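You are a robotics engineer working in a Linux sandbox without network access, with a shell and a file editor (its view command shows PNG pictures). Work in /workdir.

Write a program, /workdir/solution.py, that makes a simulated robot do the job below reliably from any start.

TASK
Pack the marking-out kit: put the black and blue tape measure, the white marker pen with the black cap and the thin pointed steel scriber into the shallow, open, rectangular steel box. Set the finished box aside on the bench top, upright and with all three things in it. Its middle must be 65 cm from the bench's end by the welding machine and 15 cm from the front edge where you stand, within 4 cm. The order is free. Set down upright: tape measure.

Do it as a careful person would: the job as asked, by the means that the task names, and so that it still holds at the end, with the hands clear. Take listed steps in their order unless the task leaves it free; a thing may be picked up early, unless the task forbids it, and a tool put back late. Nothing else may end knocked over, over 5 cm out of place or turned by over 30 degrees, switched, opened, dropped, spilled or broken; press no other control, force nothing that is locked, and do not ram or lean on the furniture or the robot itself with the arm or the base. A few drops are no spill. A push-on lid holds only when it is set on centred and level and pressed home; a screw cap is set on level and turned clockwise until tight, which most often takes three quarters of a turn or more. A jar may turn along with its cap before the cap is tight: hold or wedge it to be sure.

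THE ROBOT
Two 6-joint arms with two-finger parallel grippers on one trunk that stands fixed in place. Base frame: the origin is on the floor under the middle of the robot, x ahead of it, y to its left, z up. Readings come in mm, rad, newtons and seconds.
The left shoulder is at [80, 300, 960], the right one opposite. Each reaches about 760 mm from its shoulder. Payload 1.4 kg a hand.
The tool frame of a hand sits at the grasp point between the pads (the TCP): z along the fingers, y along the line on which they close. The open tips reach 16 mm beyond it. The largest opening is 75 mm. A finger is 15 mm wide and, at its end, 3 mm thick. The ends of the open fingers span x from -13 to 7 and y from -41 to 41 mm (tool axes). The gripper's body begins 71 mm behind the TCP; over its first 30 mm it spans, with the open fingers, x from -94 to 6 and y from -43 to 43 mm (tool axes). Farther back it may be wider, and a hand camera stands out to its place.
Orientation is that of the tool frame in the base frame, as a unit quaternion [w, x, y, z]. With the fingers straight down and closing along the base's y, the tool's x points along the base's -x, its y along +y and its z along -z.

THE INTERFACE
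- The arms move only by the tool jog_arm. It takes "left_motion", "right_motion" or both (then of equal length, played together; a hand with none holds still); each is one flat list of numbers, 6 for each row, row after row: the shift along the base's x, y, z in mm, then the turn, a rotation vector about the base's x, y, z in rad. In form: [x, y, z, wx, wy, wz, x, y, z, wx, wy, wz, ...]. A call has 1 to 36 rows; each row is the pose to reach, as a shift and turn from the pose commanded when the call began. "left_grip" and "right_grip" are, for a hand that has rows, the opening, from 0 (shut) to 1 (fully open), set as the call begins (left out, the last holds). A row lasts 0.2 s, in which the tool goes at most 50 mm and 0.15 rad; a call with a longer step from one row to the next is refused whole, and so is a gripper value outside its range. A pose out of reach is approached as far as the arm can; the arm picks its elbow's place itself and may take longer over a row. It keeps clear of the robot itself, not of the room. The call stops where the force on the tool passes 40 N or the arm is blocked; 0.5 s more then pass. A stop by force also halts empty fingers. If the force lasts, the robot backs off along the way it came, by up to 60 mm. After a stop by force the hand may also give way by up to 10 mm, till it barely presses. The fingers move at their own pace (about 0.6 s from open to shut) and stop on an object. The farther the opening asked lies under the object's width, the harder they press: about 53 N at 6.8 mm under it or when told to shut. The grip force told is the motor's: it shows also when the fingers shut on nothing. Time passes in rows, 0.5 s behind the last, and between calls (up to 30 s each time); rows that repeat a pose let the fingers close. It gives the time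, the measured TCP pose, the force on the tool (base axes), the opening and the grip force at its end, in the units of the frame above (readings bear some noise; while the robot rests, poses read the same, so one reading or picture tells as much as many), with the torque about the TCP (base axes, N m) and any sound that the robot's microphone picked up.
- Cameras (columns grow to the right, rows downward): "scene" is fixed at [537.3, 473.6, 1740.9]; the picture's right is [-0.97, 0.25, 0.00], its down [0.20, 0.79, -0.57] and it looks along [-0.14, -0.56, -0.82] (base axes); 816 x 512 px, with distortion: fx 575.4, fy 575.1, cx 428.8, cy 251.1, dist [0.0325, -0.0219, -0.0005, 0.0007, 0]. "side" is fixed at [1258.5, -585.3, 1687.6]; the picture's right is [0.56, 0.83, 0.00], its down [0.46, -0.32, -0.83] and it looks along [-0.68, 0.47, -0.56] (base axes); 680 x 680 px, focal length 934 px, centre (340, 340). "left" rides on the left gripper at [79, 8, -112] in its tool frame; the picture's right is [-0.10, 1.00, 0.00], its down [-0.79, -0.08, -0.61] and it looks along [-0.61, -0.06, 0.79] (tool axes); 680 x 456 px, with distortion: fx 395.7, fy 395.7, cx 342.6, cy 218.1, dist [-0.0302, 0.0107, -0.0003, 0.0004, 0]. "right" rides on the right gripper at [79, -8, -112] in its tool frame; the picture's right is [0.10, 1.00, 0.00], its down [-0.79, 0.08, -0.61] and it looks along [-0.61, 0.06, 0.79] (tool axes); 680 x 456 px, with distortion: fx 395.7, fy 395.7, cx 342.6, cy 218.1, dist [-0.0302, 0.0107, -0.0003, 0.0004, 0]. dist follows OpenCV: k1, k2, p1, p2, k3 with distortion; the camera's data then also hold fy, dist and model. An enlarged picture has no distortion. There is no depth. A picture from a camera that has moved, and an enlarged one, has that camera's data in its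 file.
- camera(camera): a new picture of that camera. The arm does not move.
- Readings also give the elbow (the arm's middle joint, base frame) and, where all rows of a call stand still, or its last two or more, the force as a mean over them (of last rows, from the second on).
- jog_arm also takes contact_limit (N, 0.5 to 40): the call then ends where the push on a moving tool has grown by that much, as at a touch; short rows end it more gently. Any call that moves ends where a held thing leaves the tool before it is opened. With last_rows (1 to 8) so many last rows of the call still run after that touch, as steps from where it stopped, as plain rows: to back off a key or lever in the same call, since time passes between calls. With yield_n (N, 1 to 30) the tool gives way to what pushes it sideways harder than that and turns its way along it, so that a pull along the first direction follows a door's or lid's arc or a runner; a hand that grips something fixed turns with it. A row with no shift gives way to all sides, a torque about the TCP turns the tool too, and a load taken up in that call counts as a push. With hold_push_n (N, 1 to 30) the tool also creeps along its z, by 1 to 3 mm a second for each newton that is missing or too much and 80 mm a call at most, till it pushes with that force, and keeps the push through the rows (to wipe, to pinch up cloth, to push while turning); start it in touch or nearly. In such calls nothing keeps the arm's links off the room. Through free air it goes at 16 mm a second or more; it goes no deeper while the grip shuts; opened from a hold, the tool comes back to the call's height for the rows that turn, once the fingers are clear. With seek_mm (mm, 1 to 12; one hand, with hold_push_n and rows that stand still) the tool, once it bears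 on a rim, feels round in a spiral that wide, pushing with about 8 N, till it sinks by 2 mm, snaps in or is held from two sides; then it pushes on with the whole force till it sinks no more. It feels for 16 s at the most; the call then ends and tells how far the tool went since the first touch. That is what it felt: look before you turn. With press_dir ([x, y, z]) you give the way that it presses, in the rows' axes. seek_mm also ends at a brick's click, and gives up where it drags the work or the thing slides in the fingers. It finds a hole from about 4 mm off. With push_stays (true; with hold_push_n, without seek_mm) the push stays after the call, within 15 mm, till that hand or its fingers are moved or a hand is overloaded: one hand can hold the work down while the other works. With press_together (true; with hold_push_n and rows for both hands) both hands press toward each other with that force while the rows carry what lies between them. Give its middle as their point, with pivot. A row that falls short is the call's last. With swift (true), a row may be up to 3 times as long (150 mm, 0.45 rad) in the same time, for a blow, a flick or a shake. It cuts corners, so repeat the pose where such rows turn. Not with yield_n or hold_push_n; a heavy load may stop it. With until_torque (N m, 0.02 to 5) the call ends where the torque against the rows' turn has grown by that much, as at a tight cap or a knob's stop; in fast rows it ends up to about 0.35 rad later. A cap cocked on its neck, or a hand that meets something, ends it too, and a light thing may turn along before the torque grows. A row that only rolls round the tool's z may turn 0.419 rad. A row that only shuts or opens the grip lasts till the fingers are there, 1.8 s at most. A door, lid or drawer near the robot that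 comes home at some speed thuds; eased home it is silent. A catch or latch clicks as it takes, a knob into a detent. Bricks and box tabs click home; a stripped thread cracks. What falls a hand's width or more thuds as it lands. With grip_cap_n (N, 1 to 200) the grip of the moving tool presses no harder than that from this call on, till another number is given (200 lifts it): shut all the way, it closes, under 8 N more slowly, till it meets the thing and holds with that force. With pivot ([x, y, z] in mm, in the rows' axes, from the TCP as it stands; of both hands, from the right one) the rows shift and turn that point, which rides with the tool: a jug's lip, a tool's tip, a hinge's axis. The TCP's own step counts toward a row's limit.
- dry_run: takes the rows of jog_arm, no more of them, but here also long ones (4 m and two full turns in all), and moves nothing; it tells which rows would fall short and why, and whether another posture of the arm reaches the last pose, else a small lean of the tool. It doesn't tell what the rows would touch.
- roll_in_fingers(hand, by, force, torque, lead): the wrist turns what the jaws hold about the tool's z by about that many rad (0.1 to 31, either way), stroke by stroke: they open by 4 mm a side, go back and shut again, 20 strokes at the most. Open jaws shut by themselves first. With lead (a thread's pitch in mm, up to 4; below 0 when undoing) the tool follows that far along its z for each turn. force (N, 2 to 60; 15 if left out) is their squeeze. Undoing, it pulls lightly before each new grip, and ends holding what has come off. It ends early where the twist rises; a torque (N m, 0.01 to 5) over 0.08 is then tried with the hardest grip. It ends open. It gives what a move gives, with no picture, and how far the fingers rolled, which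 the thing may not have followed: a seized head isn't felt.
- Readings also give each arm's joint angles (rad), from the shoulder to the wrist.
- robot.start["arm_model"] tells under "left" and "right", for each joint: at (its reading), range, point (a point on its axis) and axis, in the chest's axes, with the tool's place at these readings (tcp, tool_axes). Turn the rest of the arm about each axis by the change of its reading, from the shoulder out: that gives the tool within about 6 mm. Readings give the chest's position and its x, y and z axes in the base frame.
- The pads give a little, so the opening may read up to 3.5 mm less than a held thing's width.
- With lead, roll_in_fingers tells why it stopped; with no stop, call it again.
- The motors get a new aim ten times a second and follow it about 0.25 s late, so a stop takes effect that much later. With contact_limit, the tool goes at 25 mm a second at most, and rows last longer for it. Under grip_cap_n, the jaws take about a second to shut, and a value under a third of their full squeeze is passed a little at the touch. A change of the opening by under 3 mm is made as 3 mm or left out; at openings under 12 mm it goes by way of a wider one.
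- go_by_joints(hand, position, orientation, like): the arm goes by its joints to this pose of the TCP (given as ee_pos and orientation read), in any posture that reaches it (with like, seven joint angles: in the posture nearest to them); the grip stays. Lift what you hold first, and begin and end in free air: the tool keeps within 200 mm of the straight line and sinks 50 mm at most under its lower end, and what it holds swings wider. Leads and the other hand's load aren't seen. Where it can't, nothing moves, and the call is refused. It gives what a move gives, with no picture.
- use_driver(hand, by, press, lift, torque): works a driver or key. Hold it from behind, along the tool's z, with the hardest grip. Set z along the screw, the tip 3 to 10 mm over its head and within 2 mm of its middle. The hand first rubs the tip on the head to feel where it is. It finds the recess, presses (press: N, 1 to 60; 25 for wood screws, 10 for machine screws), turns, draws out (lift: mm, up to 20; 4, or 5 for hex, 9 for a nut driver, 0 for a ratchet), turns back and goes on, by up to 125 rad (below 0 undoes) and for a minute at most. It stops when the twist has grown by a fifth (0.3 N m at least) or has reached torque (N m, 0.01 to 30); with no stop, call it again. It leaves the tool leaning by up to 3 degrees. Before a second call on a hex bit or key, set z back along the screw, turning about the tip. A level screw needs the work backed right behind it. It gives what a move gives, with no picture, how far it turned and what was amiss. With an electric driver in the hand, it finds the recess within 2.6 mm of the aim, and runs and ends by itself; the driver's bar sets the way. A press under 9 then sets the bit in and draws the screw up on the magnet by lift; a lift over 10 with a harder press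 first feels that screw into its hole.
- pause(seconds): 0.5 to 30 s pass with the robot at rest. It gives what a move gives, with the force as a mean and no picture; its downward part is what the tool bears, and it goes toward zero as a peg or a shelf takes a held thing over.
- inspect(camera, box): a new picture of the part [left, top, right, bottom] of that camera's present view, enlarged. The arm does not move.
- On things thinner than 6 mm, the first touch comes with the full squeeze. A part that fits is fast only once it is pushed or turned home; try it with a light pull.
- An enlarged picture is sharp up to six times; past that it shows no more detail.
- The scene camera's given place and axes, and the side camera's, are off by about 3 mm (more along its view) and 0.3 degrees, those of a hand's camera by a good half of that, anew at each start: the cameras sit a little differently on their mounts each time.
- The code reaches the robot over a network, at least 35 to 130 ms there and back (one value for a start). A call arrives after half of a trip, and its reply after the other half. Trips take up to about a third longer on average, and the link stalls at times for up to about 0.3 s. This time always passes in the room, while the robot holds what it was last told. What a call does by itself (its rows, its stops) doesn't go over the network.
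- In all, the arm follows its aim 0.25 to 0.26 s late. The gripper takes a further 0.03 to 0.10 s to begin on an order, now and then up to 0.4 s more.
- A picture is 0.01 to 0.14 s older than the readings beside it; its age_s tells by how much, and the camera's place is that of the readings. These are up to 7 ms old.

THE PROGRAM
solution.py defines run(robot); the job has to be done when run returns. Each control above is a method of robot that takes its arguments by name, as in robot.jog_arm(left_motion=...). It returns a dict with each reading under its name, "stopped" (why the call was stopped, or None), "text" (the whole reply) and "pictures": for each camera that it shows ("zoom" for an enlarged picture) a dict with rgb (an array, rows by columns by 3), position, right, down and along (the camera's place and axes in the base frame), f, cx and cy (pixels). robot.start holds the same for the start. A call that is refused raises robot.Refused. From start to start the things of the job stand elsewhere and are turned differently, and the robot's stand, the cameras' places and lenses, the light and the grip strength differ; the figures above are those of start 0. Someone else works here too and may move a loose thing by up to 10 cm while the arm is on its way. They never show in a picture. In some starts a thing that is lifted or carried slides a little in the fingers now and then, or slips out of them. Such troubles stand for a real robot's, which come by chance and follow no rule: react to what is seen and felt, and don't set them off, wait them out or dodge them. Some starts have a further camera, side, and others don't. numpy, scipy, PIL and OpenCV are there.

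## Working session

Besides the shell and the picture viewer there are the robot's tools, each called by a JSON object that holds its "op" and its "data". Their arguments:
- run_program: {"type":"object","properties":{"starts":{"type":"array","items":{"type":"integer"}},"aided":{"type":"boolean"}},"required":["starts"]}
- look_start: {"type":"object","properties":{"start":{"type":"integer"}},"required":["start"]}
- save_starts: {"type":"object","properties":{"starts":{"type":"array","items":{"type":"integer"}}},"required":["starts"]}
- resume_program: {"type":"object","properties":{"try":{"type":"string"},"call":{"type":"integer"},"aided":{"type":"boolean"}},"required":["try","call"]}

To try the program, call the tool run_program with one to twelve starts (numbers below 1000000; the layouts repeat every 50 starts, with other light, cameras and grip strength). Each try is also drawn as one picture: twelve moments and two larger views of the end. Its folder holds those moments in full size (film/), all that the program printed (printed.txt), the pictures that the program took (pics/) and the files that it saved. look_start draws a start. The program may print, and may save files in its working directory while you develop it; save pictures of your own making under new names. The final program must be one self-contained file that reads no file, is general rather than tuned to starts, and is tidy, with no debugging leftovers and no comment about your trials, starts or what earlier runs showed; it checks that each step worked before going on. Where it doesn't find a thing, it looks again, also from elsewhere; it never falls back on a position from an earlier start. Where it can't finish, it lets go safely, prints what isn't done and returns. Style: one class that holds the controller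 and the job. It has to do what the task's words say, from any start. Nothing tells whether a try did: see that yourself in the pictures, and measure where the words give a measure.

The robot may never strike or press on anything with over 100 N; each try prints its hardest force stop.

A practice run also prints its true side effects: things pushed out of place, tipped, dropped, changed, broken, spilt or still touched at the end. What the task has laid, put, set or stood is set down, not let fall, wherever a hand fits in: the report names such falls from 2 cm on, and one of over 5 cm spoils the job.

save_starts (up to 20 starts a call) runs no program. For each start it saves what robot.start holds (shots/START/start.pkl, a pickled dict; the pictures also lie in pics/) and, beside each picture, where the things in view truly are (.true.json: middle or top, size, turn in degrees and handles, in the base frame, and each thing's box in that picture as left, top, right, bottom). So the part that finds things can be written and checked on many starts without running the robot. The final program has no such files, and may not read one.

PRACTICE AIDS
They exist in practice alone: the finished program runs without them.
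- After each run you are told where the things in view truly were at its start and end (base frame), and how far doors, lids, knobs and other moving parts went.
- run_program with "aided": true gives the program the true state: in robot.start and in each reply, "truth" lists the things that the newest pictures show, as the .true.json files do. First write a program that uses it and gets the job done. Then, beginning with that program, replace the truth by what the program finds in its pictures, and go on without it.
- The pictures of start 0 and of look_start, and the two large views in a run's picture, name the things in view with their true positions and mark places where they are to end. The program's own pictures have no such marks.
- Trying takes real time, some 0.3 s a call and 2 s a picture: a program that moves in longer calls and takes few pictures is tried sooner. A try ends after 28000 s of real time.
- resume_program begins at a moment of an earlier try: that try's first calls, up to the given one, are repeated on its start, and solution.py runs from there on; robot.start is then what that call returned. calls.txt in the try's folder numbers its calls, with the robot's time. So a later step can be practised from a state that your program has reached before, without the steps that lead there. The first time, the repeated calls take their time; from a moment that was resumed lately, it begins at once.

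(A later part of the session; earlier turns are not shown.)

View /workdir/v/a.png

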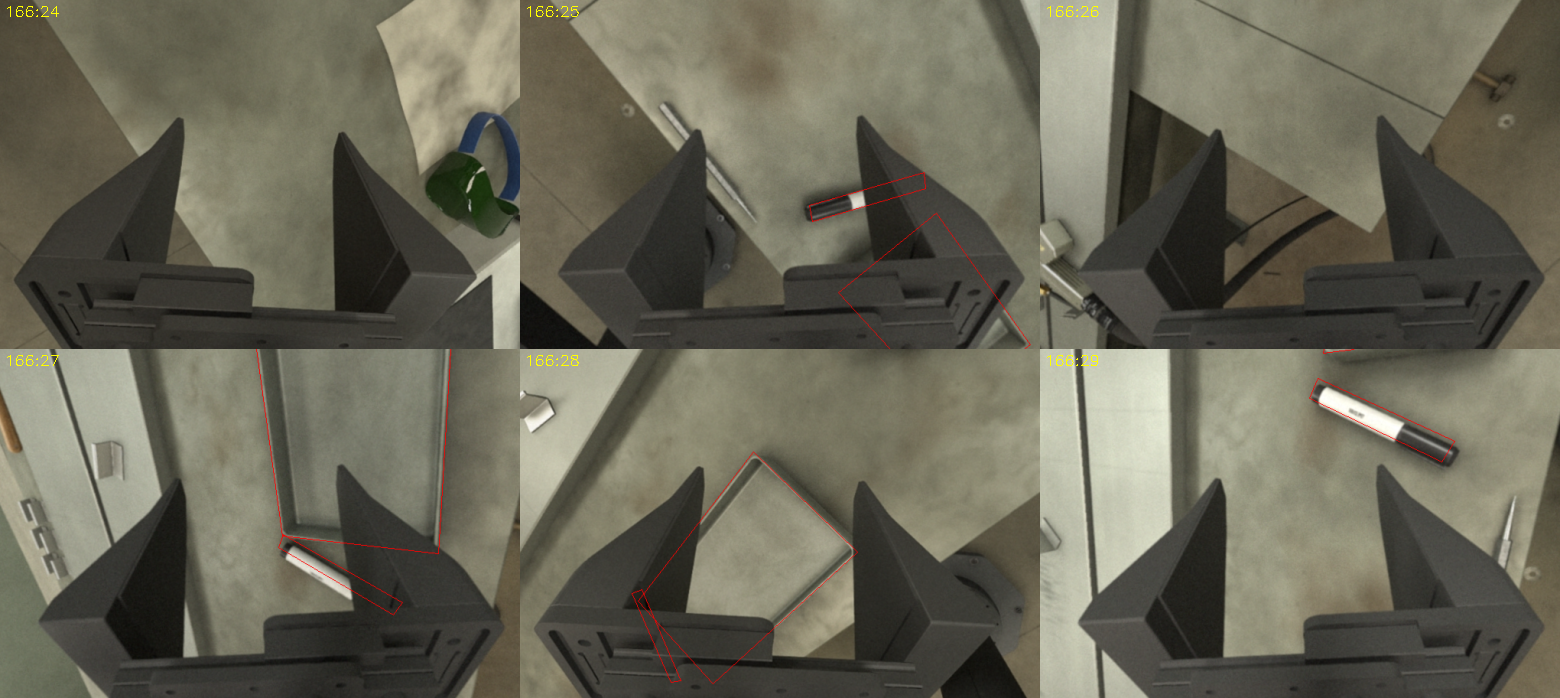

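```bash
cd /workdir; wc -l src/*.py; cat build.sh dev.sh lg.sh; cat src/1_geometry.py
```

```text
  157 src/1_geometry.py
  241 src/2_vision.py
   96 src/3_bench.py
  261 src/4_planning.py
  560 src/5_control.py
   31 src/dev_collect.py
   62 src/dev_log.py
   15 src/dev_slide.py
   21 src/dev_touch.py
 1444 total
#!/bin/bash
cd /workdir; cat src/[1-9]_*.py > sol.py
#!/bin/bash
cd /workdir; ./build.sh; cat sol.py src/dev_log.py > solution.py; python3 -c "import solution"
#!/bin/bash
# compact log: lg.sh folder from-pattern
grep -v -E '^\s*(> find|find .* True|> still|still_there|> reach|reach_for .*\[|settle .* True|calibrate .* True)' runs/$1/log.txt | sed -E 's/^ +//; s/-> \. //; s/scene_view.*view ([0-9]+) call ([0-9]+)/S\1@\2/; s/hand_view (l|r).*view ([0-9]+) call ([0-9]+)/H\1\2@\3/; s/candidates ([a-z ]+) [\[(][^])]*[])] /c \1 r/' | sed -n "/$2/,\$p" | tr '\n' '|' | sed -E 's/\|(> )/\n\1/g; s/\|(plan|STOP|SOUND|END)/\n\1/g' | cut -c1-${3:-900}; echo
"""Packs the marking-out kit into the steel box and sets the box aside on the bench.

Lengths are in mm, angles in rad, all in the robot's base frame. A place on the bench is
(x, y, yaw); a pose of a hand is its grasp point and its rotation matrix.
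"""
from types import SimpleNamespace

import cv2
import numpy as np
from scipy.optimize import least_squares
from scipy.spatial.transform import Rotation

# The job and its things.
FROM_END, FROM_FRONT, TOLERANCE = 650.0, 150.0, 40.0
BENCH, BOX_FLOOR, WALL = 900.0, 903.0, 2.5
FREE_DEPTH = 350.0  # farther from the front edge the bench is taken up by the welder's work
ORDER = ("scriber", "marker", "tape")
SIZE = {"box": (240.0, 135.0, 30.0), "tape": (72.0, 32.0, 66.0), "fallen tape": (66.0, 68.0, 32.0),
        "marker": (135.0, 19.0, 18.0), "scriber": (150.0, 10.0, 10.0)}

# The arms: base yaw, shoulder, elbow, wrist pitch, wrist sway and roll.
SIDE = {"left": 1.0, "right": -1.0}
OTHER = {"left": "right", "right": "left"}
UPPER_ARM, FOREARM, KINK, WRIST = 264.0, 252.2, 0.240, 74.0
WRIST_IN_TOOL = np.array([-44.0, 0.0, -166.3])
JOINT_LOW = np.array([-1.9, -0.9, 0.48, -1.536, -1.536, -2.059])
JOINT_HIGH = np.array([1.9, 1.9, 2.9, 1.536, 1.536, 2.059])
WIDEST = 75.0
UP = np.array([0.0, 0.0, 1.0])


# ---------------------------------------------------------------- geometry

def turn(vector):
    return Rotation.from_rotvec(vector).as_matrix()


def length(vectors):
    return np.linalg.norm(vectors, axis=-1)


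def unit(vectors):
    return vectors / length(vectors)[..., None]


def level(yaw):
    """The horizontal unit vector with this heading."""
    return np.stack([np.cos(yaw), np.sin(yaw), np.zeros_like(yaw)], -1)


def wrap(angle, period=2 * np.pi):
    return (angle + period / 2) % period - period / 2


def combos(*axes):
    """Every combination of the given values, one to a row."""
    return np.stack(np.meshgrid(*axes, indexing="ij"), -1).reshape(-1, len(axes)).astype(float)


def placed(places, points):
    """Points given in a thing's own frame, for each of the places: (places, points, 3)."""
    cos, sin = np.cos(places[:, 2:]), np.sin(places[:, 2:])
    x, y, z = points.T
    return np.stack([places[:, :1] + cos * x - sin * y, places[:, 1:2] + sin * x + cos * y, z + 0 * cos], -1)


def within(place, points):
    """The x and y of points in the frame of a place."""
    cos, sin = np.cos(place[2]), np.sin(place[2])
    x, y = points[..., 0] - place[0], points[..., 1] - place[1]
    return cos * x + sin * y, cos * y - sin * x


def forms_of(name):
    """The names of the ways in which a thing may stand or lie."""
    return ("tape", "fallen tape") if name.endswith("tape") else (name,)


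def in_base(balls, point, frame):
    """Balls (x, y, z, radius) of the tool frame, at a pose of the tool."""
    return np.c_[point + balls[:, :3] @ frame.T, balls[:, 3]]


def nearer_hand(place):
    return "left" if place[1] > 0 else "right"


def shoulder_of(hand):
    return np.array([60.0, 300.0 * SIDE[hand], 960.0])


def joints_for(hand, point, frame):
    """Joint angles for tool poses. Out of reach, the elbow comes out straight."""
    wrist = point + frame @ WRIST_IN_TOOL - shoulder_of(hand)
    yaw = np.arctan2(wrist[..., 1], wrist[..., 0])
    out, z = level(yaw), frame[..., 2]
    pitch = np.arctan2((z * out).sum(-1), z[..., 2]) % (2 * np.pi)
    sway = np.arcsin(np.clip((z * np.cross(UP, out)).sum(-1), -1, 1))
    far = length(wrist[..., :2]) - 20.0 - WRIST * np.sin(pitch)
    high = wrist[..., 2] - WRIST * np.cos(pitch)
    bend = np.arccos(np.clip((far ** 2 + high ** 2 - UPPER_ARM ** 2 - FOREARM ** 2) / (2 * UPPER_ARM * FOREARM), -1, 1))
    shoulder = np.arctan2(far, high) - np.arctan2(FOREARM * np.sin(bend), UPPER_ARM + FOREARM * np.cos(bend))
    unrolled = np.cos(pitch)[..., None] * out - np.sin(pitch)[..., None] * UP
    roll = np.arctan2(-(unrolled * frame[..., 1]).sum(-1), (unrolled * frame[..., 0]).sum(-1))
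    return np.stack([yaw, shoulder, bend + KINK, pitch - shoulder - bend - KINK, sway, roll], -1)


def chain_for(hand, joints):
    """The shoulder, elbow, wrist pitch axis and wrist middle, and the tool's frame."""
    shoulder, elbow, wrist, sway, roll = (joints[..., k, None] for k in range(1, 6))
    out, pitch = level(joints[..., 0]), shoulder + elbow + wrist

    def ray(angle):
        return np.sin(angle) * out + np.cos(angle) * UP

    links = [shoulder_of(hand) + 20.0 * out, UPPER_ARM * ray(shoulder),
             FOREARM * ray(shoulder + elbow - KINK), WRIST * ray(pitch)]
    z = np.cos(sway) * ray(pitch) + np.sin(sway) * np.cross(UP, out)
    unrolled = ray(pitch + np.pi / 2)
    x = np.cos(roll) * unrolled + np.sin(roll) * np.cross(z, unrolled)
    return np.cumsum(links, axis=0), np.stack([x, np.cross(z, x), z], -1)


def pose_for(hand, joints):
    chain, frame = chain_for(hand, joints)
    return chain[-1] - frame @ WRIST_IN_TOOL, frame


def aimed(heading, tilt, lean):
    """Tool frames: fingers down, swung toward the heading by tilt, then sideways by lean."""
    angles = np.stack(np.broadcast_arrays(heading, lean, -tilt), -1)
    return Rotation.from_euler("ZXY", angles).as_matrix() * np.array([-1.0, 1.0, -1.0])


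def hand_balls(hand, opening):
    """The fingers, the gripper's body and its camera as balls (x, y, z, radius) in the tool frame."""
    balls = []
    for z in (13.0, 7.0, 0.0, -8.0, -17.0, -27.0, -38.0, -50.0, -63.0):
        thick = np.interp(-z, (-16, 0, 24, 50), (3, 5, 12, 21))
        back = np.interp(-z, (-16, 0, 24, 50, 60), (-7, -14, -32, -60, -94))
        radius = max(3.0, 0.55 * thick)
        for x in np.linspace(back + radius, 7 - radius, int((7 - back) / (radius + 6)) + 1):
            balls += [(x, side * (opening + thick) / 2, z, radius) for side in (1, -1)]
    balls += [(x, y, -78.0, 18.0) for x in (-76, -44, -10) for y in (-30, -10, 10, 30)]
    balls += [(-44.0, 0.0, z, 36.0) for z in (-110, -140, -170)]
    balls += [(x, 8 * SIDE[hand], -124.0, 8.0) for x in (10, 35, 60)]
    return np.array(balls + [(85.0, 8 * SIDE[hand], -120.0, 15.0)])


def arm_balls(hand, joints, opening):
    """The whole arm as balls in the base frame."""
    chain = chain_for(hand, joints)[0]
    links = [(chain[0] - 80 * UP, chain[0]), *zip(chain, chain[1:])]
    motor = chain[3] + 50 * np.cross(chain[3] - chain[2], np.cross(UP, level(joints[0]))) / WRIST
    middles = np.vstack([np.linspace(a, b, 7) for a, b in links] + [motor])
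    return np.vstack([np.c_[middles, np.full(len(middles), 56.0)], in_base(hand_balls(hand, opening), *pose_for(hand, joints))])
```

```bash
cd /workdir; cat src/2_vision.py
```

```text
# ---------------------------------------------------------------- views

def view_of(picture):
    """A picture without distortion, with what it takes to look up base-frame points in it."""
    lens = np.array([[picture["f"], 0, picture["cx"] - 0.5],
                     [0, picture.get("fy", picture["f"]), picture["cy"] - 0.5], [0, 0, 1]])
    rgb = np.ascontiguousarray(picture["rgb"]).astype(np.float32)
    if picture.get("dist") is not None:
        maps = cv2.initUndistortRectifyMap(lens, np.asarray(picture["dist"], float), None, lens, rgb.shape[1::-1], cv2.CV_32FC1)
        rgb = cv2.remap(rgb, *maps, cv2.INTER_LINEAR, borderMode=cv2.BORDER_REPLICATE)
    colour = np.log(rgb + 8)
    return SimpleNamespace(
        eye=np.array(picture["position"], float), axes=np.array([picture[k] for k in ("right", "down", "along")], float),
        lens=lens, colour=colour, light=np.log(rgb.mean(2) + 8), blue=colour[..., 2] - colour[..., :2].mean(2),
        hidden=np.pad(np.zeros(np.subtract(rgb.shape[:2], 12), np.uint8), 6, constant_values=1))


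def altered(view, **fields):
    return SimpleNamespace(**{**vars(view), **fields})


def pixels(view, points):
    """Where points show in the picture; those behind the camera fall far outside it."""
    seen = (np.asarray(points) - view.eye).astype(np.float32) @ (view.lens @ view.axes).T.astype(np.float32)
    return np.where(seen[..., 2:] > 5, seen[..., :2] / np.maximum(seen[..., 2:], 5), np.float32(-9999))


def behind_balls(view, balls, margin):
    """The view with what these balls cover marked as hidden."""
    hidden = view.hidden.copy()
    depth = (balls[:, :3] - view.eye) @ view.axes[2]
    for spot, radius, away in zip(pixels(view, balls[:, :3]), balls[:, 3] + margin, depth):
        if away > radius + 10 and np.abs(spot).max() < 5000:
            cv2.circle(hidden, (int(spot[0]), int(spot[1])), int(view.lens[0, 0] * radius / away) + 1, 1, -1)
    return altered(view, hidden=hidden)


def behind_blocks(view, blocks, margin):
    """The view with what these blocks (x, y, yaw, half length, half width, top) cover marked as hidden."""
    hidden = view.hidden.copy()
    for block in blocks:
        long, wide = block[3] + margin, block[4] + margin
        outline = combos(np.linspace(-long, long, 13), np.linspace(-wide, wide, 5), (BENCH, block[5] + margin / 2))
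        spots = pixels(view, placed(np.array([block[:3]]), outline)[0])
        spots = spots[np.abs(spots).max(1) < 5000]
        if len(spots) > 2:
            cv2.fillConvexPoly(hidden, cv2.convexHull(spots.astype(np.int32)), 1)
    return altered(view, hidden=hidden)


def layer(view, image, blur, near):
    """An image of the view, blurred by so many mm at the given point, NaN where it is hidden."""
    sigma = max(0.5, blur * view.lens[0, 0] / length(near - view.eye))
    image = cv2.GaussianBlur(image, (0, 0), sigma)
    image[view.hidden > 0] = np.nan
    return image


def look_up(image, spots):
    """The image's values at pixel positions of any shape, NaN outside it."""
    flat = spots.reshape(-1, 2).astype(np.float32)
    rows = np.pad(flat, ((0, -len(flat) % 2048), (0, 0))).reshape(-1, 2048, 2)
    values = cv2.remap(image, rows, None, cv2.INTER_LINEAR, borderValue=(np.nan,) * 4)
    return values.reshape((-1,) + image.shape[2:])[:len(flat)].reshape(spots.shape[:-1] + image.shape[2:])


def mean_seen(values, axis=-1, least=1):
    """The mean of the values that aren't hidden; with fewer than least, the rest count as zero."""
    seen = np.isfinite(values)
    return np.where(seen, values, 0).sum(axis) / np.maximum(seen.sum(axis), least)


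def leaning(evidence, scale):
    """Evidence for or against, brought to between -1 and 1."""
    return evidence / (np.abs(evidence) + scale)


def likeness(values, pattern):
    """Correlation of each row with the pattern, lowered where its contrast is weak or it is mostly hidden."""
    pattern = np.where(np.isfinite(values), pattern.astype(np.float32), np.nan)
    values, pattern = values - mean_seen(values)[:, None], pattern - mean_seen(pattern)[:, None]
    both, spread = mean_seen(values * pattern), mean_seen(pattern ** 2) + 1e-6
    share = np.minimum(1, np.isfinite(values).mean(1) / 0.6)
    return both / np.sqrt(spread * mean_seen(values ** 2) + 1e-9) * np.clip(both / spread / 0.5, 0, 1) * share


# ---------------------------------------------------------------- how well a thing fits at a place

def rod_spots(view, middles, axes, radius, stations, offsets):
    """Pixels on and beside rods: (rods, stations along the axis, offsets across it, 2)."""
    across = unit(np.cross(axes, middles - view.eye))
    facing = np.cross(axes, across)
    ring = offsets[:, None] * across[:, None] + np.sqrt(np.maximum(radius ** 2 - offsets ** 2, 0))[:, None] * facing[:, None]
    spine = middles[:, None] + stations[:, None] * axes[:, None]
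    return pixels(view, spine.astype(np.float32)[:, :, None] + ring.astype(np.float32)[:, None])


def marker_fit(view, light, middles, axes):
    """A black plug, a white barrel and a black cap, with the same ground all round."""
    stations = np.array([-75.0, -64, -54, -42, -26, -10, 4, 15, 25, 35, 48, 62, 75])
    offsets = np.array([-14.0, -11, -7, -3, 3, 7, 11, 14])
    shade = np.where((stations < -59) | (stations > 20), -1.2, 0.5) * (np.abs(stations) < 68)
    pattern = shade[:, None] * (np.abs(offsets) < 9)
    values = look_up(light, rod_spots(view, middles, axes, 9.0, stations, offsets))
    body, sides = values[..., 3:5].mean(2), values[..., [0, -1]]
    barrel = mean_seen(body[:, 2:8] - sides[:, 2:8].max(2), least=2)
    cap = mean_seen(sides[:, 8:12].min(2) - body[:, 8:12], least=2)
    apart = np.minimum(np.clip(barrel / 0.1, -1, 1), np.clip(cap / 0.4, -1, 1))
    return 0.8 * likeness(values.reshape(len(values), -1), pattern.ravel()) + 0.2 * apart


def scriber_fit(view, light, middles, axes):
    """The same narrow profile, light or dark, all along the handle and not beyond, and a bright point at its end."""
    stations = np.array([-92.0, -81, 83, 94, -71, -60, -47, -34, -20, -6, 8, 22, 36])
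    values = look_up(light, rod_spots(view, middles, axes, 4.5, stations, np.arange(-3, 4) * 3.3))
    ridges = np.clip(values[..., 1:-1] - (values[..., :-2] + values[..., 2:]) / 2, -0.3, 0.3) * np.float32([0.5, 1, 1, 1, 0.5])
    strength = (ridges[:, 4:] * unit(mean_seen(ridges[:, 4:], 1) + 1e-6)[:, None]).sum(-1)
    usual = mean_seen(strength, least=6)
    uneven = mean_seen(np.abs(strength - usual[:, None]))
    beyond = np.maximum(mean_seen(length(ridges[:, :2])), mean_seen(length(ridges[:, 2:4])))
    lopsided = np.abs(mean_seen(values[:, 4:, 0] - values[:, 4:, -1]))
    handle = usual - uneven - 0.7 * beyond - 0.25 * np.maximum(lopsided - 0.2, 0)

    ends = np.array([-70.0, -62, -54, 27, 35, 45, 54, 62, 70])
    values = look_up(light, rod_spots(view, middles, axes, 1.0, ends, np.array([-15.0, -7, -4.5, -1.3, 1.3, 4.5, 7, 15])))
    bright = np.maximum(values[:, 5:, 3], values[:, 5:, 4]) - np.maximum(values[:, 5:, 2], values[:, 5:, 5])
    shadow = (values[..., 0] + values[..., 7]) / 2 - values[..., 1:7].min(2)
    taper = mean_seen(shadow[:, :5]) - mean_seen(shadow[:, 5:])
    taper *= np.isfinite(shadow[:, 5:]).any(1)
    point = mean_seen(np.clip(bright, -0.3, 0.3), least=2)
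    return 0.6 * leaning(handle, 0.07) + 0.2 * leaning(point, 0.05) + 0.2 * leaning(taper, 0.08)


def box_fit(view, light, places):
    """Edges along the four sides of the rim and of the floor."""
    long, wide = SIZE["box"][0] / 2 - 1, SIZE["box"][1] / 2 - 1
    steps = np.linspace(-1, 1, 6)
    sides = [[(t * (long - 14), s * (wide + d)) for t in steps for d in (-3, 0, 3)] for s in (1, -1)]
    sides += [[(s * (long + d), t * (wide - 14)) for t in steps for d in (-3, 0, 3)] for s in (1, -1)]
    flat = np.reshape(sides, (-1, 2))
    probes = np.vstack([np.c_[flat, np.full(len(flat), z)] for z in (BENCH + SIZE["box"][2], BENCH + 1.5)])
    values = look_up(light, pixels(view, placed(places, probes))).reshape(-1, 2, 4, 6, 3)
    inner, outer = (mean_seen(np.clip(values[..., 1] - values[..., k], -0.3, 0.3)) for k in (0, 2))
    rim = np.abs(inner[:, 0]) + np.abs(outer[:, 0]) + 0.5 * np.minimum(inner[:, 0], outer[:, 0]).clip(0)
    fits = 0.9 * leaning(rim, 0.15) + 0.3 * leaning(np.abs(inner[:, 1] - outer[:, 1]), 0.15)
    seen = np.minimum(1, np.isfinite(values[:, 0]).all(-1).sum(-1) / 2.5)
    cornered = np.minimum(seen[:, :2].max(1), seen[:, 2:].max(1))
    return cornered * (0.6 * (seen * fits).sum(1) / np.maximum(seen.sum(1), 2.6) + 0.4 * (fits + 1 - seen).min(1).clip(0, 0.9))


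def tape_fit(view, strange, blue, middles, frames):
    """A D-shaped case, dark or blue within its outline, with a blue disc on its side and a blue button on its rim."""
    def circle(degrees, radius, y):
        angles = np.radians(degrees)
        return np.c_[radius * np.cos(angles), np.full(len(angles), y), radius * np.sin(angles)]

    toward = np.einsum("nij,ni->nj", frames, unit(view.eye - middles))
    toward, side = np.where(np.arange(3) == 1, np.abs(toward), toward), np.where(np.arange(3) == 1, np.sign(toward), 1)

    def shown(points):
        return pixels(view, middles[:, None] + (points * side[:, None]) @ frames.transpose(0, 2, 1))

    corners = [circle(np.arange(0, 181, 20), 33.5, y) for y in (-15.5, 15.5)] + [circle(np.arange(0, 360, 30), 26, 18.5)]
    corners = shown(np.vstack([*corners, combos((-34.5, 34.5), (-15.5, 15.5), [-32.5])]))
    ways = np.linspace(0, 2 * np.pi, 24, endpoint=False)
    outline = np.take_along_axis(corners, (corners @ level(ways)[:, :2].T).argmax(1)[..., None], 1)
    pieces = np.roll(outline, -1, 1) - outline
    along = outline[:, :, None] + np.array([0.17, 0.5, 0.83])[:, None] * pieces[:, :, None]
    step = (2.2 * view.lens[0, 0] / length(middles - view.eye))[:, None, None, None] * level(ways + np.pi / 24)[:, None, :2]
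    jumps = np.clip((look_up(strange, along - step) - look_up(strange, along + step)) / 0.45, -1, 1)
    weights = length(pieces)[..., None] * np.isfinite(jumps)
    edges = np.nansum(jumps * weights, (1, 2)) / np.maximum(weights.sum((1, 2)), 1.8 * length(pieces).sum(1) + 1e-6)

    disc = mean_seen(look_up(blue, shown(circle([0, 25, 52, 128, 155, 180, 205, 232, 308, 335], 24.0, 18.0))), least=4)
    button = np.nan_to_num(look_up(blue, shown(circle([45, 135], 35.0, 0.0)))).max(1)
    rim = np.vstack([circle([-20, 5, 80, 100, 175, 200], 33.5, y) for y in (-9, 0, 9)])
    rim = np.where(toward @ (rim * [1, 0, 1]).T > 5, look_up(blue, shown(rim)), np.nan)
    face = look_up(blue, shown(np.vstack([circle(np.arange(0, 360, 30), 32.0, 17.5), combos((-30, 30), [16], [-29])])))
    stray = mean_seen(rim, least=4) + mean_seen(face) * np.minimum(1, 2 * toward[:, 1])
    return 0.55 * edges + 0.45 * (np.minimum(1, 1.15 * disc + 0.2 * button) - stray)


def frames_of(name, yaws):
    """The own axes of a thing at these yaws. A fallen tape's yaw points from its round top to its flat foot."""
    return turn(np.multiply.outer(yaws, UP)) @ (np.array([(0, 0, -1.0), (-1, 0, 0), (0, 1, 0)]) if name == "fallen tape" else np.eye(3))


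def fitter(view, name, blur, near):
    """The function that scores places of the named thing in this view."""
    near = np.r_[near[:2], BENCH]
    light = layer(view, view.light, blur, near)

    def middles(places):
        return np.c_[places[:, :2], np.full(len(places), (BENCH + BOX_FLOOR + SIZE[name][2]) / 2)]

    if name == "box":
        return lambda places: box_fit(view, light, places)
    if name in ("tape", "fallen tape"):
        blue = layer(view, view.blue, blur, near)
        blue = np.clip((blue - np.median(view.blue[::8, ::8]) - 0.2) / 0.2, 0, 1)
        strange = 0.8 * blue - light
        return lambda places: tape_fit(view, strange, blue, middles(places), frames_of(name, places[:, 2]))
    fit = marker_fit if name == "marker" else scriber_fit
    return lambda places: fit(view, light, middles(places), level(places[:, 2]))


# Search steps along and across a thing and in its yaw, the blur that goes with them, and the score that is sure.
STEPS = {"box": (6.0, 6.0, 0.07, 1.6), "tape": (5.0, 5.0, 0.17, 1.2), "fallen tape": (5.0, 5.0, 0.3, 1.2),
         "marker": (10.0, 6.0, 0.12, 1.6), "scriber": (16.0, 3.5, 0.06, 1.0)}
SURE = {"box": 0.72, "tape": 0.7, "fallen tape": 0.7, "marker": 0.72, "scriber": 0.7}


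def refined(fit, name, place):
    """The score and the place of the best fit close to a place."""
    for scale in (0.6, 0.4, 0.2, 0.1):
        nudges = combos(*[np.arange(-2, 3)] * 3) * STEPS[name][:3] * scale
        places = placed(place[None], nudges)[0] + [0, 0, place[2]]
        scores = fit(places)
        place = places[scores.argmax()]
    return float(scores.max()), place


def search(view, name, middle, radius, depths):
    """The best-fitting places on the bench within the radius of the middle, as (score, place), the best first."""
    along, across, swing, blur = STEPS[name]
    lattice = combos(np.arange(-radius // along, radius // along + 1) * along,
                     np.arange(-radius // across, radius // across + 1) * across, [0.0])
    lattice = lattice[length(lattice) <= radius]
    coarse, found = fitter(view, name, blur, middle), [np.array([[*middle[:2], 0, -9]])]
    for yaw in np.arange(0, np.pi if name in ("box", "tape") else 2 * np.pi, swing):
        places = placed(np.array([[*middle[:2], yaw]]), lattice)[0] + [0, 0, yaw]
        places = places[(places[:, 0] > depths[0]) & (places[:, 0] < depths[1])]
        if len(places):
            found.append(np.c_[places, coarse(places)])
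    found, fine, results = np.vstack(found), fitter(view, name, blur / 2, middle), []
    for _ in range(8):
        place = found[found[:, 3].argmax(), :3]
        found[(length(found[:, :2] - place[:2]) < 3 * along) & (np.abs(wrap(found[:, 2] - place[2])) < 3 * swing), 3] = -9
        results.append(refined(fine, name, place))
    return sorted(results, key=lambda result: -result[0])
```

```bash
cd /workdir; cat src/3_bench.py src/4_planning.py
```

```text
# ---------------------------------------------------------------- the bench top

CELL = 2.0
BENCH_GRID = combos(np.arange(200, 900, CELL), np.arange(-1100, 700, CELL), [BENCH]).reshape(350, 900, 3)


# The errors that are estimated: the scene camera's shift and turn, and what each arm's joint readings are off by.
JOINT_ERRORS = {"left": slice(6, 12), "right": slice(12, 18)}
DRIFT = np.diag([0.0] * 6 + [0.0007 ** 2] * 12)


def first_doubt(scene):
    """The covariance of the errors before any picture. The joints' errors turn a hand more than they shift its fingertips."""
    postures = combos((-0.4, 0.4), [0.7], [1.1], [1.0], [0], [0])

    def surprise(errors):
        shifts = [pose_for(hand, postures + errors[part])[0] - pose_for(hand, postures)[0] for hand, part in JOINT_ERRORS.items()]
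        return np.r_[scene.axes @ errors[:3] / (3, 3, 6), errors[3:6] / 0.005, errors[6:] / 0.04, np.ravel(shifts) / 4]

    slopes = np.array([surprise(1e-4 * nudge) / 1e-4 for nudge in np.eye(18)])
    return np.linalg.inv(slopes @ slopes.T)


def on_bench(eye, ways):
    return eye + ways * (BENCH - eye[2]) / ways[..., 2:]


def recast(scene, errors, points):
    """Where points of the bench top truly lie that the scene camera, taken as given, puts here."""
    return on_bench(scene.eye + errors[:3], (points - scene.eye) @ turn(errors[3:6]).T)


def last_edge(view, patch, rows, plain, least):
    """The last of the first rows of a patch of the bench's plane that is a colour step with a plain stretch behind it."""
    colour = look_up(layer(view, view.colour, 0.8, patch.mean((0, 1))), pixels(view, patch))
    steps = np.ma.masked_invalid(cv2.filter2D(colour[3:] - colour[:-3], -1, np.full((1, 9), 1 / 9)))
    steps = np.ma.concatenate([steps.mean(2, keepdims=True), 2 * (steps - steps.mean(2, keepdims=True))], 2)
    sizes = np.ma.median(np.ma.sqrt((steps ** 2).sum(2)), 1).filled(0) * (steps[..., 0].count(1) * CELL >= least)
    for k in range(rows, 5, -1):
        behind = sizes[k + 7:k + int(plain / CELL)]
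        if sizes[k] == sizes[k - 5:k + 6].max() > max(0.045, 2 * behind.max()) and (behind > 0).mean() > 0.3:
            return patch[k + 1:k + 3].mean((0, 1))
    return None


def grain(view, grid, front):
    """The mottling of the bare bench top on the grid, and where it can be trusted."""
    light = look_up(layer(view, view.light, 0.8, grid.mean((0, 1))), pixels(view, grid))
    steep = (view.eye[2] - BENCH) / length(grid - view.eye) > 0.25
    seen = (np.isfinite(light) & steep & (grid[..., 0] > front + 8)).astype(np.float32)
    light = np.nan_to_num(light)

    def smooth(sigma):
        return cv2.GaussianBlur(light * seen, (0, 0), sigma) / (cv2.GaussianBlur(seen, (0, 0), sigma) + 1e-4)

    outlines = (np.abs(smooth(1) - smooth(3)) * seen > 0.07).astype(np.uint8)
    seen = seen * (1 - cv2.dilate(outlines, np.ones((7, 7), np.uint8)))
    return np.clip(smooth(1) - smooth(4), -0.04, 0.04) * seen, seen


def grain_matches(view, cells, chart, front, reach):
    """Bench points as the view places them, and where the same patches lie on the chart, whose cells truly lie as given."""
    half, shift = 16, int(reach / CELL)
    i, j = ((view.eye[:2] - BENCH_GRID[0, 0, :2]) / CELL).astype(int)
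    window = np.s_[max(i - 220, 0):max(i + 260, 64), max(j - 260, 0):max(j + 260, 64)]
    grid, known, charted = cells[window], np.pad(chart[0][window], shift), chart[1][window]
    marks, seen = grain(view, grid, front - reach)
    found = []
    for i in range(half, grid.shape[0] - half, 12):
        for j in range(half, grid.shape[1] - half, 12):
            patch = np.s_[i - half:i + half, j - half:j + half]
            if seen[patch].mean() < 0.55 or charted[patch].mean() < 0.3:
                continue
            around = known[i - half:i + half + 2 * shift, j - half:j + half + 2 * shift]
            fits = cv2.matchTemplate(around, marks[patch], cv2.TM_CCORR_NORMED)
            _, best, _, (x, y) = cv2.minMaxLoc(fits)
            if best > 0.35 and 0 < x < 2 * shift and 0 < y < 2 * shift:
                peak = [k - shift + (a - b) / (2 * (a + b - 2 * best) - 1e-9)
                        for k, a, b in ((y, fits[y - 1, x], fits[y + 1, x]), (x, fits[y, x - 1], fits[y, x + 1]))]
                found.append((grid[i, j], BENCH_GRID[window][i, j] + CELL * np.r_[peak, 0]))
    return np.reshape(found, (-1, 2, 3)).transpose(1, 0, 2)


def agreeing(eye, seen, known):
    """The largest set of matches that one small turn of the camera explains."""
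    rays, wanted = unit(seen - eye), unit(known - eye)
    best = np.zeros(len(rays), bool)
    for pair in np.random.default_rng(0).integers(len(rays), size=(200, 2)):
        if length(rays[pair[0]] - rays[pair[1]]) > 0.15:
            swing = Rotation.align_vectors(wanted[pair], rays[pair])[0]
            fits = length(swing.apply(rays) - wanted) < 0.018
            if swing.magnitude() < 0.2 and fits.sum() > best.sum():
                best = fits
    return best


# ---------------------------------------------------------------- planning

TILTS = np.radians([-30, -15, 0, 10, 20, 28, 35, 41, 46, 50])
PLAY = 11.0  # how much wider than a thing the fingers open to let go of it


def grasp(openings, tips, along=(0,), skew=(0,), lean=(0,), run_ups=(0,)):
    """How a thing may be taken: how wide open (the best first), with the tips how high, where along it,
    how many degrees askew and leaning, and after sliding in along it from how far."""
    return SimpleNamespace(openings=openings, tips=tips, along=along, skew=skew, lean=lean, run_ups=run_ups)


GRIPS = {"scriber": grasp((42, 60, 26), (0,), (-60, -45, -30, -10, 10, 30), (0, 15, 30, 45), (0, 4)),
         "marker": grasp((64, 75, 52, 34), (1,), (-55, -45, -30, -10, 10, 30, 45, 55), (0, 15, 28, 38, 46), (0, 12)),
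         "tape": grasp((75, 52), (28, 38), skew=(0, 12, 24)),
         "fallen tape": grasp((75,), (6,), along=(12,), run_ups=(0, 20, 40)),
         "box": grasp((32, 18), (6,))}


def both_ways(degrees):
    return np.radians(np.unique(np.r_[degrees, np.negative(degrees)]))


def block_of(name, place):
    """A thing as a block: x, y, yaw, half length, half width and the height of its top."""
    return (*place, SIZE[name][0] / 2, SIZE[name][1] / 2, BOX_FLOOR + SIZE[name][2])


def walls_of(place):
    long, wide, high = SIZE["box"][0] / 2, SIZE["box"][1] / 2, BENCH + SIZE["box"][2]
    middles = placed(place[None], np.array([(0, wide - 1, 0), (0, 1 - wide, 0), (long - 1, 0, 0), (1 - long, 0, 0)]))[0]
    return [(x, y, place[2] + k // 2 * np.pi / 2, (long, wide)[k // 2], WALL / 2, high) for k, (x, y, _) in enumerate(middles)]


def widened(blocks, margin):
    return [(*block[:3], block[3] + margin, block[4] + margin, block[5]) for block in blocks]


def outlines(name, places):
    """Points all over the foot of a thing, out to its outline, for each of the places."""
    return placed(places, combos(*(np.linspace(-size / 2, size / 2, int(size / 22) + 2) for size in SIZE[name][:2]), [BENCH]))


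def load_balls(name, place, floor, point, frame):
    """A thing that stands at the place, as balls in the frame of a tool at this pose."""
    radius = min(SIZE[name]) / 2
    grid = combos(*(np.linspace(radius - size / 2, size / 2 - radius, int(size / radius) - 1) for size in SIZE[name]))
    middles = placed(place[None], grid + (floor + SIZE[name][2] / 2) * UP)[0]
    return np.c_[(middles - point) @ frame, np.full(len(grid), 1.2 * radius)]


def gaps(points, radii, blocks):
    """The least distance between each set of balls and the blocks; below zero where they overlap."""
    least = np.full(points.shape[:-2], 999.0)
    for block in blocks:
        x, y = within(block, points)
        beyond = np.stack([np.abs(x) - block[3], np.abs(y) - block[4], points[..., 2] - block[5]], -1)
        distance = length(np.maximum(beyond, 0)) + np.minimum(beyond.max(-1), 0) - radii
        least = np.minimum(least, distance.min(-1))
    return least


def hand_gaps(hand, points, frames, opening, blocks):
    """How far the hand at these poses is from the blocks and, but for its fingers, from the bench top."""
    balls = hand_balls(hand, opening)
    middles = points[:, None] + balls[:, :3] @ frames.transpose(0, 2, 1)
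    above = (middles[..., 2] - balls[:, 3])[:, balls[:, 2] < -30].min(1) - BOX_FLOOR
    return np.minimum(gaps(middles, balls[:, 3], blocks), above + 3)


def tightness(gap, wanted):
    """The cost of having less room than wanted."""
    return np.where(gap < 1.5, np.inf, 4 * np.maximum(1 - gap / wanted, 0) ** 2)


def cramped(name, gap):
    """The cost of setting a thing down this close to something. The tape, which may topple, needs the most room."""
    return 2.2 * tightness(gap - 4, 17.0) if name == "tape" else 1.6 * tightness(gap - 4, 15.0)


def strain(joints):
    """The cost of being near the joints' limits."""
    spare = np.minimum(joints - JOINT_LOW, JOINT_HIGH - joints) / [0.3, 0.3, 0.35, 0.2, 0.2, 0.2]
    return np.where(spare.min(-1) < 0, np.inf, 1.5 * (np.maximum(1 - spare, 0) ** 2).sum(-1))


def stance(spots, tips, headings, tilts, leans, opening):
    """Tool poses with the fingers' ends on either side of the spots and their lowest corner at the height of tips."""
    frames = aimed(headings, tilts, leans)
    points = spots - 12 * frames[..., 2]
    lowest = points[:, 2] + (frames[:, 2] @ combos((-7, 7), (-opening / 2 - 3, opening / 2 + 3), [16]).T).min(1)
    rising = unit(UP - frames[:, 2:, 1] * frames[..., 1])
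    return points + rising * ((tips - lowest) / rising[:, 2])[:, None], frames


def hoisted(hand, joints, height):
    """The posture with the hand raised by turning the shoulder alone, which is always within reach."""
    radius = length((pose_for(hand, joints)[0] - shoulder_of(hand))[..., :2]) - 20
    raised = np.array(joints)
    raised[..., 1] -= np.arcsin(np.minimum(height / radius, 0.7))
    return raised


def raised(hand, joints, height):
    """The posture from which a soft arm, which drifts outward as it sinks, comes down at this one."""
    point, frame = pose_for(hand, joints)
    above = joints_for(hand, point + height * UP - 4 * level(joints[0]), frame)
    return above if np.isfinite(strain(above)) else hoisted(hand, joints, height)


def table(**columns):
    """The options, one to a row, that aren't ruled out, the cheapest first."""
    cost = columns["cost"]
    columns = {key: values if np.ndim(values) else np.full(len(cost), values) for key, values in columns.items()}
    order = np.argsort(cost)[:np.isfinite(cost).sum()]
    return np.rec.fromarrays([values[order] for values in columns.values()],
                             [(key, float, values.shape[1:]) for key, values in columns.items()])


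def checked(hand, offsets, poses, opening, blocks, cost, wanted=10.0, most=2500):
    """Joint angles for the poses, and their cost with that of strain and of tight room added."""
    joints = joints_for(hand, *poses)
    cost = cost + strain(joints - np.minimum(offsets, [9, 9, 0.08, 9, 9, 9]))
    best = np.argsort(cost)[:min(most, np.isfinite(cost).sum())]
    room = np.full(len(cost), np.inf)
    room[best] = tightness(hand_gaps(hand, poses[0][best], poses[1][best], opening, blocks), wanted)
    return joints, cost + room


def pick_options(hand, offsets, name, place, floor, blocks, front):
    """The ways to take a thing. Closing on it askew turns it to the heading of the hand."""
    grip, found = GRIPS[name], []
    along, flip, skew, tilt, lean, run_up, tips = combos(grip.along, (0, np.pi), both_ways(grip.skew), TILTS,
                                                         both_ways(grip.lean), grip.run_ups, grip.tips).T
    spots = np.r_[place[:2], floor + SIZE[name][2] / 2] + along[:, None] * level(place[2])
    cost = (along / 50) ** 2 + (skew / 0.4) ** 2 + (lean != 0) + 0.6 * (tilt / 0.7) ** 2 + (run_up.max() - run_up) / 10
    cost += (tips - tips.min()) / 3 + 2 * np.clip((front + 15 - spots[:, 0]) / 15, 0, 2)
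    for rank, opening in enumerate(grip.openings):
        points, frames = stance(spots, floor + tips, place[2] + flip + skew, tilt, lean, opening)
        between = points[:, None] + combos((-4, 4), np.linspace(-opening / 2, opening / 2, 14), [13]) @ frames.transpose(0, 2, 1)
        total = cost + np.where(gaps(between, 6.0, blocks) < 0, np.inf, 0)
        joints, total = checked(hand, offsets, (points, frames), opening, [*blocks, block_of(name, place)], total)
        if run_up.any():
            joints, total = checked(hand, offsets, (points - run_up[:, None] * level(place[2]), frames), opening, blocks, total)
        found.append(table(cost=total + 0.2 * rank, joints=joints, opening=opening, run_up=run_up, ahead=along * np.cos(flip),
                           flip=flip, tilt=tilt, tips=tips, width=SIZE[name][1]))
    found = np.sort(np.concatenate(found), order="cost").view(np.recarray)
    return found[np.sort(np.unique(np.c_[found.ahead, found.tilt], axis=0, return_index=True)[1])][:30]


def righting(picks):
    """The picks of a fallen tape from which a quarter turn stands it up, as they hold it after that turn."""
    picks = picks.copy()
    wanted = picks.tilt - np.cos(picks.flip) * np.pi / 2
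    picks.tilt = np.clip(wanted, np.radians(-41), np.radians(53))
    picks.cost += ((wanted - picks.tilt) / 0.1) ** 2
    picks.ahead, picks.flip, picks.tips = 0.0, np.pi / 2, 13.0
    return picks[np.abs(wanted - picks.tilt) < 0.16]


def put_options(hand, offsets, name, picks, spots, floor, blocks):
    """The ways to set a thing, taken as in one of the picks, down at one of the spots (x, y, yaw, cost)."""
    opening = min(picks.width[0] + PLAY, WIDEST)
    pick, spot, lean = combos(np.arange(len(picks)), np.arange(len(spots)), both_ways(GRIPS[name].lean)).T
    held, (x, y, yaw, cost) = picks[pick.astype(int)], spots[spot.astype(int)].T
    middles = np.c_[x, y, np.full(len(x), floor + SIZE[name][2] / 2)] + held.ahead[:, None] * level(yaw + held.flip)
    poses = stance(middles, floor + held.tips, yaw + held.flip, held.tilt, lean, opening)
    joints, cost = checked(hand, offsets, poses, opening, blocks, cost + held.cost + 3 * np.abs(lean))
    return table(cost=cost, joints=joints, pick=pick, place=np.c_[x, y, yaw])


def free_spots(name, places, blocks, front):
    """Those of the places at which the thing has room and is borne by the bench, with the cost of tight room."""
    feet = outlines(name, places)
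    cost = cramped(name, gaps(feet, 0.0, blocks)) + np.where(places[:, 0] < front + 20, np.inf, 0)
    cost += np.clip((front + 10 - feet[..., 0].min(1)) / 25, 0, 2)
    return np.c_[places, cost][np.isfinite(cost)]


def box_spots(name, box, blocks, front):
    """Places for a thing inside the box."""
    yaws = np.radians(np.arange(0, 360, 15 if name == "tape" else 7.5))
    inside = combos(np.arange(-90, 91, 10), np.arange(-45, 46, 7.5), yaws)
    inside = inside[(np.abs(outlines(name, inside)[..., :2]) < np.array(SIZE["box"][:2]) / 2 - 8).all((1, 2))]
    places = placed(box[None], inside * [1, 1, 0])[0] + (inside[:, 2:] + box[2]) * UP
    return free_spots(name, places, blocks, front)


def ease(name, spots, hand, tilts=TILTS):
    """The cost of reaching each of the spots with the one of these tilts that suits it best."""
    spot, tilt = combos(np.arange(len(spots)), tilts).T
    x, y, heading = spots[spot.astype(int), :3].T
    poses = stance(np.c_[x, y, BENCH + 0 * x], BENCH + GRIPS[name].tips[0], heading, tilt, 0.0, 0.0)
    cost = strain(joints_for(hand, *poses)) + 0.6 * (tilt / 0.7) ** 2
    return cost.reshape(len(spots), len(tilts)).min(1)


def bench_spots(name, near, hand, blocks, front):
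    """Roomy places on the bench top, the cheaper the nearer they are and the more ways the hand has to take the thing there."""
    places = combos(np.arange(front + 25, front + 260, 25), np.arange(-480, 481, 40), np.radians(np.arange(0, 360, 20)))
    spots = free_spots(name, places, widened(blocks, 35), front)
    outward = unit(spots[:, :2] - shoulder_of(hand)[:2])
    spots[:, 3] += length(spots[:, :2] - near[:2]) / 300 + length(level(spots[:, 2])[:, :2] - outward)
    for tilt in TILTS[[4, 6, 8]]:
        spots[:, 3] += np.minimum(ease(name, spots, hand, [tilt]), 4)
    return spots


def later_spots(name, spots, hand):
    """The better spots for a thing that this hand is nearer to, with the cost of reaching them added."""
    cost = spots[:, 3] + np.minimum(ease(name, spots, hand), ease(name, spots, OTHER[hand]) + 3)
    return np.c_[spots[:, :3], cost][np.argsort(cost)[:500]]


def crowding(name, spots, later):
    """For each spot of a thing, the least cost of the spots that it leaves for one or two later things (name, spots)."""
    def clashes(name, spots, other, other_spots):
        feet = outlines(other, other_spots[:, :3])
        return np.array([cramped(other, gaps(feet, 0.0, [block_of(name, spot[:3])]) - 2) for spot in spots])

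    left = later[0][1][:, 3] + clashes(name, spots, *later[0])
    if len(later) > 1:
        pairs = later[1][1][:, 3] + clashes(*later[0], *later[1])
        left += np.array([(pairs + row).min(1) for row in clashes(name, spots, *later[1])])
    return np.minimum(left.min(1), 20.0)


def away_from(block, box, front):
    """A point near by to take the box to, so that there is room round the block."""
    targets = box + combos(np.arange(-120, 121, 40), np.arange(-120, 121, 40), [0])
    feet = outlines("box", targets)
    worth = np.minimum(gaps(feet, 0.0, [block]), 80) - length(targets - box) / 10
    worth[(feet[..., 0].min(1) < front - 25) | (feet[..., 0].max(1) > front + FREE_DEPTH - 15)] = -np.inf
    return targets[worth.argmax(), :2]


def shift_options(hand, offsets, box, target, contents, loose, front):
    """The ways to pinch a wall of the box and take it all or part of the way to the target."""
    long, wide = np.array(SIZE["box"][:2]) / 2 - 1
    holds = np.vstack([combos(np.arange(-90, 91, 30), (-wide, wide), (0, np.pi), TILTS),
                       combos((-long, long), (-36, 0, 36), (-np.pi / 2, np.pi / 2), TILTS)])

    def poses(boxes, holds):
        spots = boxes * [1, 1, 0] + holds[:, :1] * level(boxes[:, 2]) + holds[:, 1:2] * level(boxes[:, 2] + np.pi / 2)
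        return stance(spots + BENCH * UP, BENCH + GRIPS["box"].tips[0], boxes[:, 2] + holds[:, 2], holds[:, 3], 0.0, 0.0)

    tries = [checked(hand, offsets, poses(box[None], holds), opening, [*walls_of(box), *contents, *loose],
                     length(holds[:, :2]) / 50 + 0.4 * (holds[:, 3] / 0.7) ** 2, wanted=11.0) for opening in GRIPS["box"].openings]
    costs = np.array([cost for _, cost in tries])
    swing, share = combos(np.radians(np.arange(-75, 76, 15)), (1, 0.7, 0.4)).T
    ways = box + np.linspace(0, 1, 7)[1:, None] * np.c_[share[:, None] * (target - box[:2]), swing][:, None]
    feet = outlines("box", ways.reshape(-1, 3)).reshape(len(ways), -1, 3)
    limit = max(front + FREE_DEPTH - 15, outlines("box", box[None])[..., 0].max())
    rest = (1 - share) * length(target - box[:2]) / 8 + 1.5 * np.abs(swing)
    rest += np.where((feet[..., 0].max(1) > limit) | (gaps(feet, 0.0, loose) < 4), np.inf, 0)

    hold, way = combos(np.flatnonzero(np.isfinite(costs.min(0))), np.arange(len(ways))).astype(int).T
    route = joints_for(hand, *poses(ways[way].reshape(-1, 3), np.repeat(holds[hold], 6, 0))).reshape(-1, 6, 6)
    return table(cost=costs.min(0)[hold] + rest[way] + strain(route - offsets).max(1), joints=tries[0][0][hold], route=route,
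                 opening=np.take(GRIPS["box"].openings, costs.argmin(0)[hold]), place=ways[way, -1])
```

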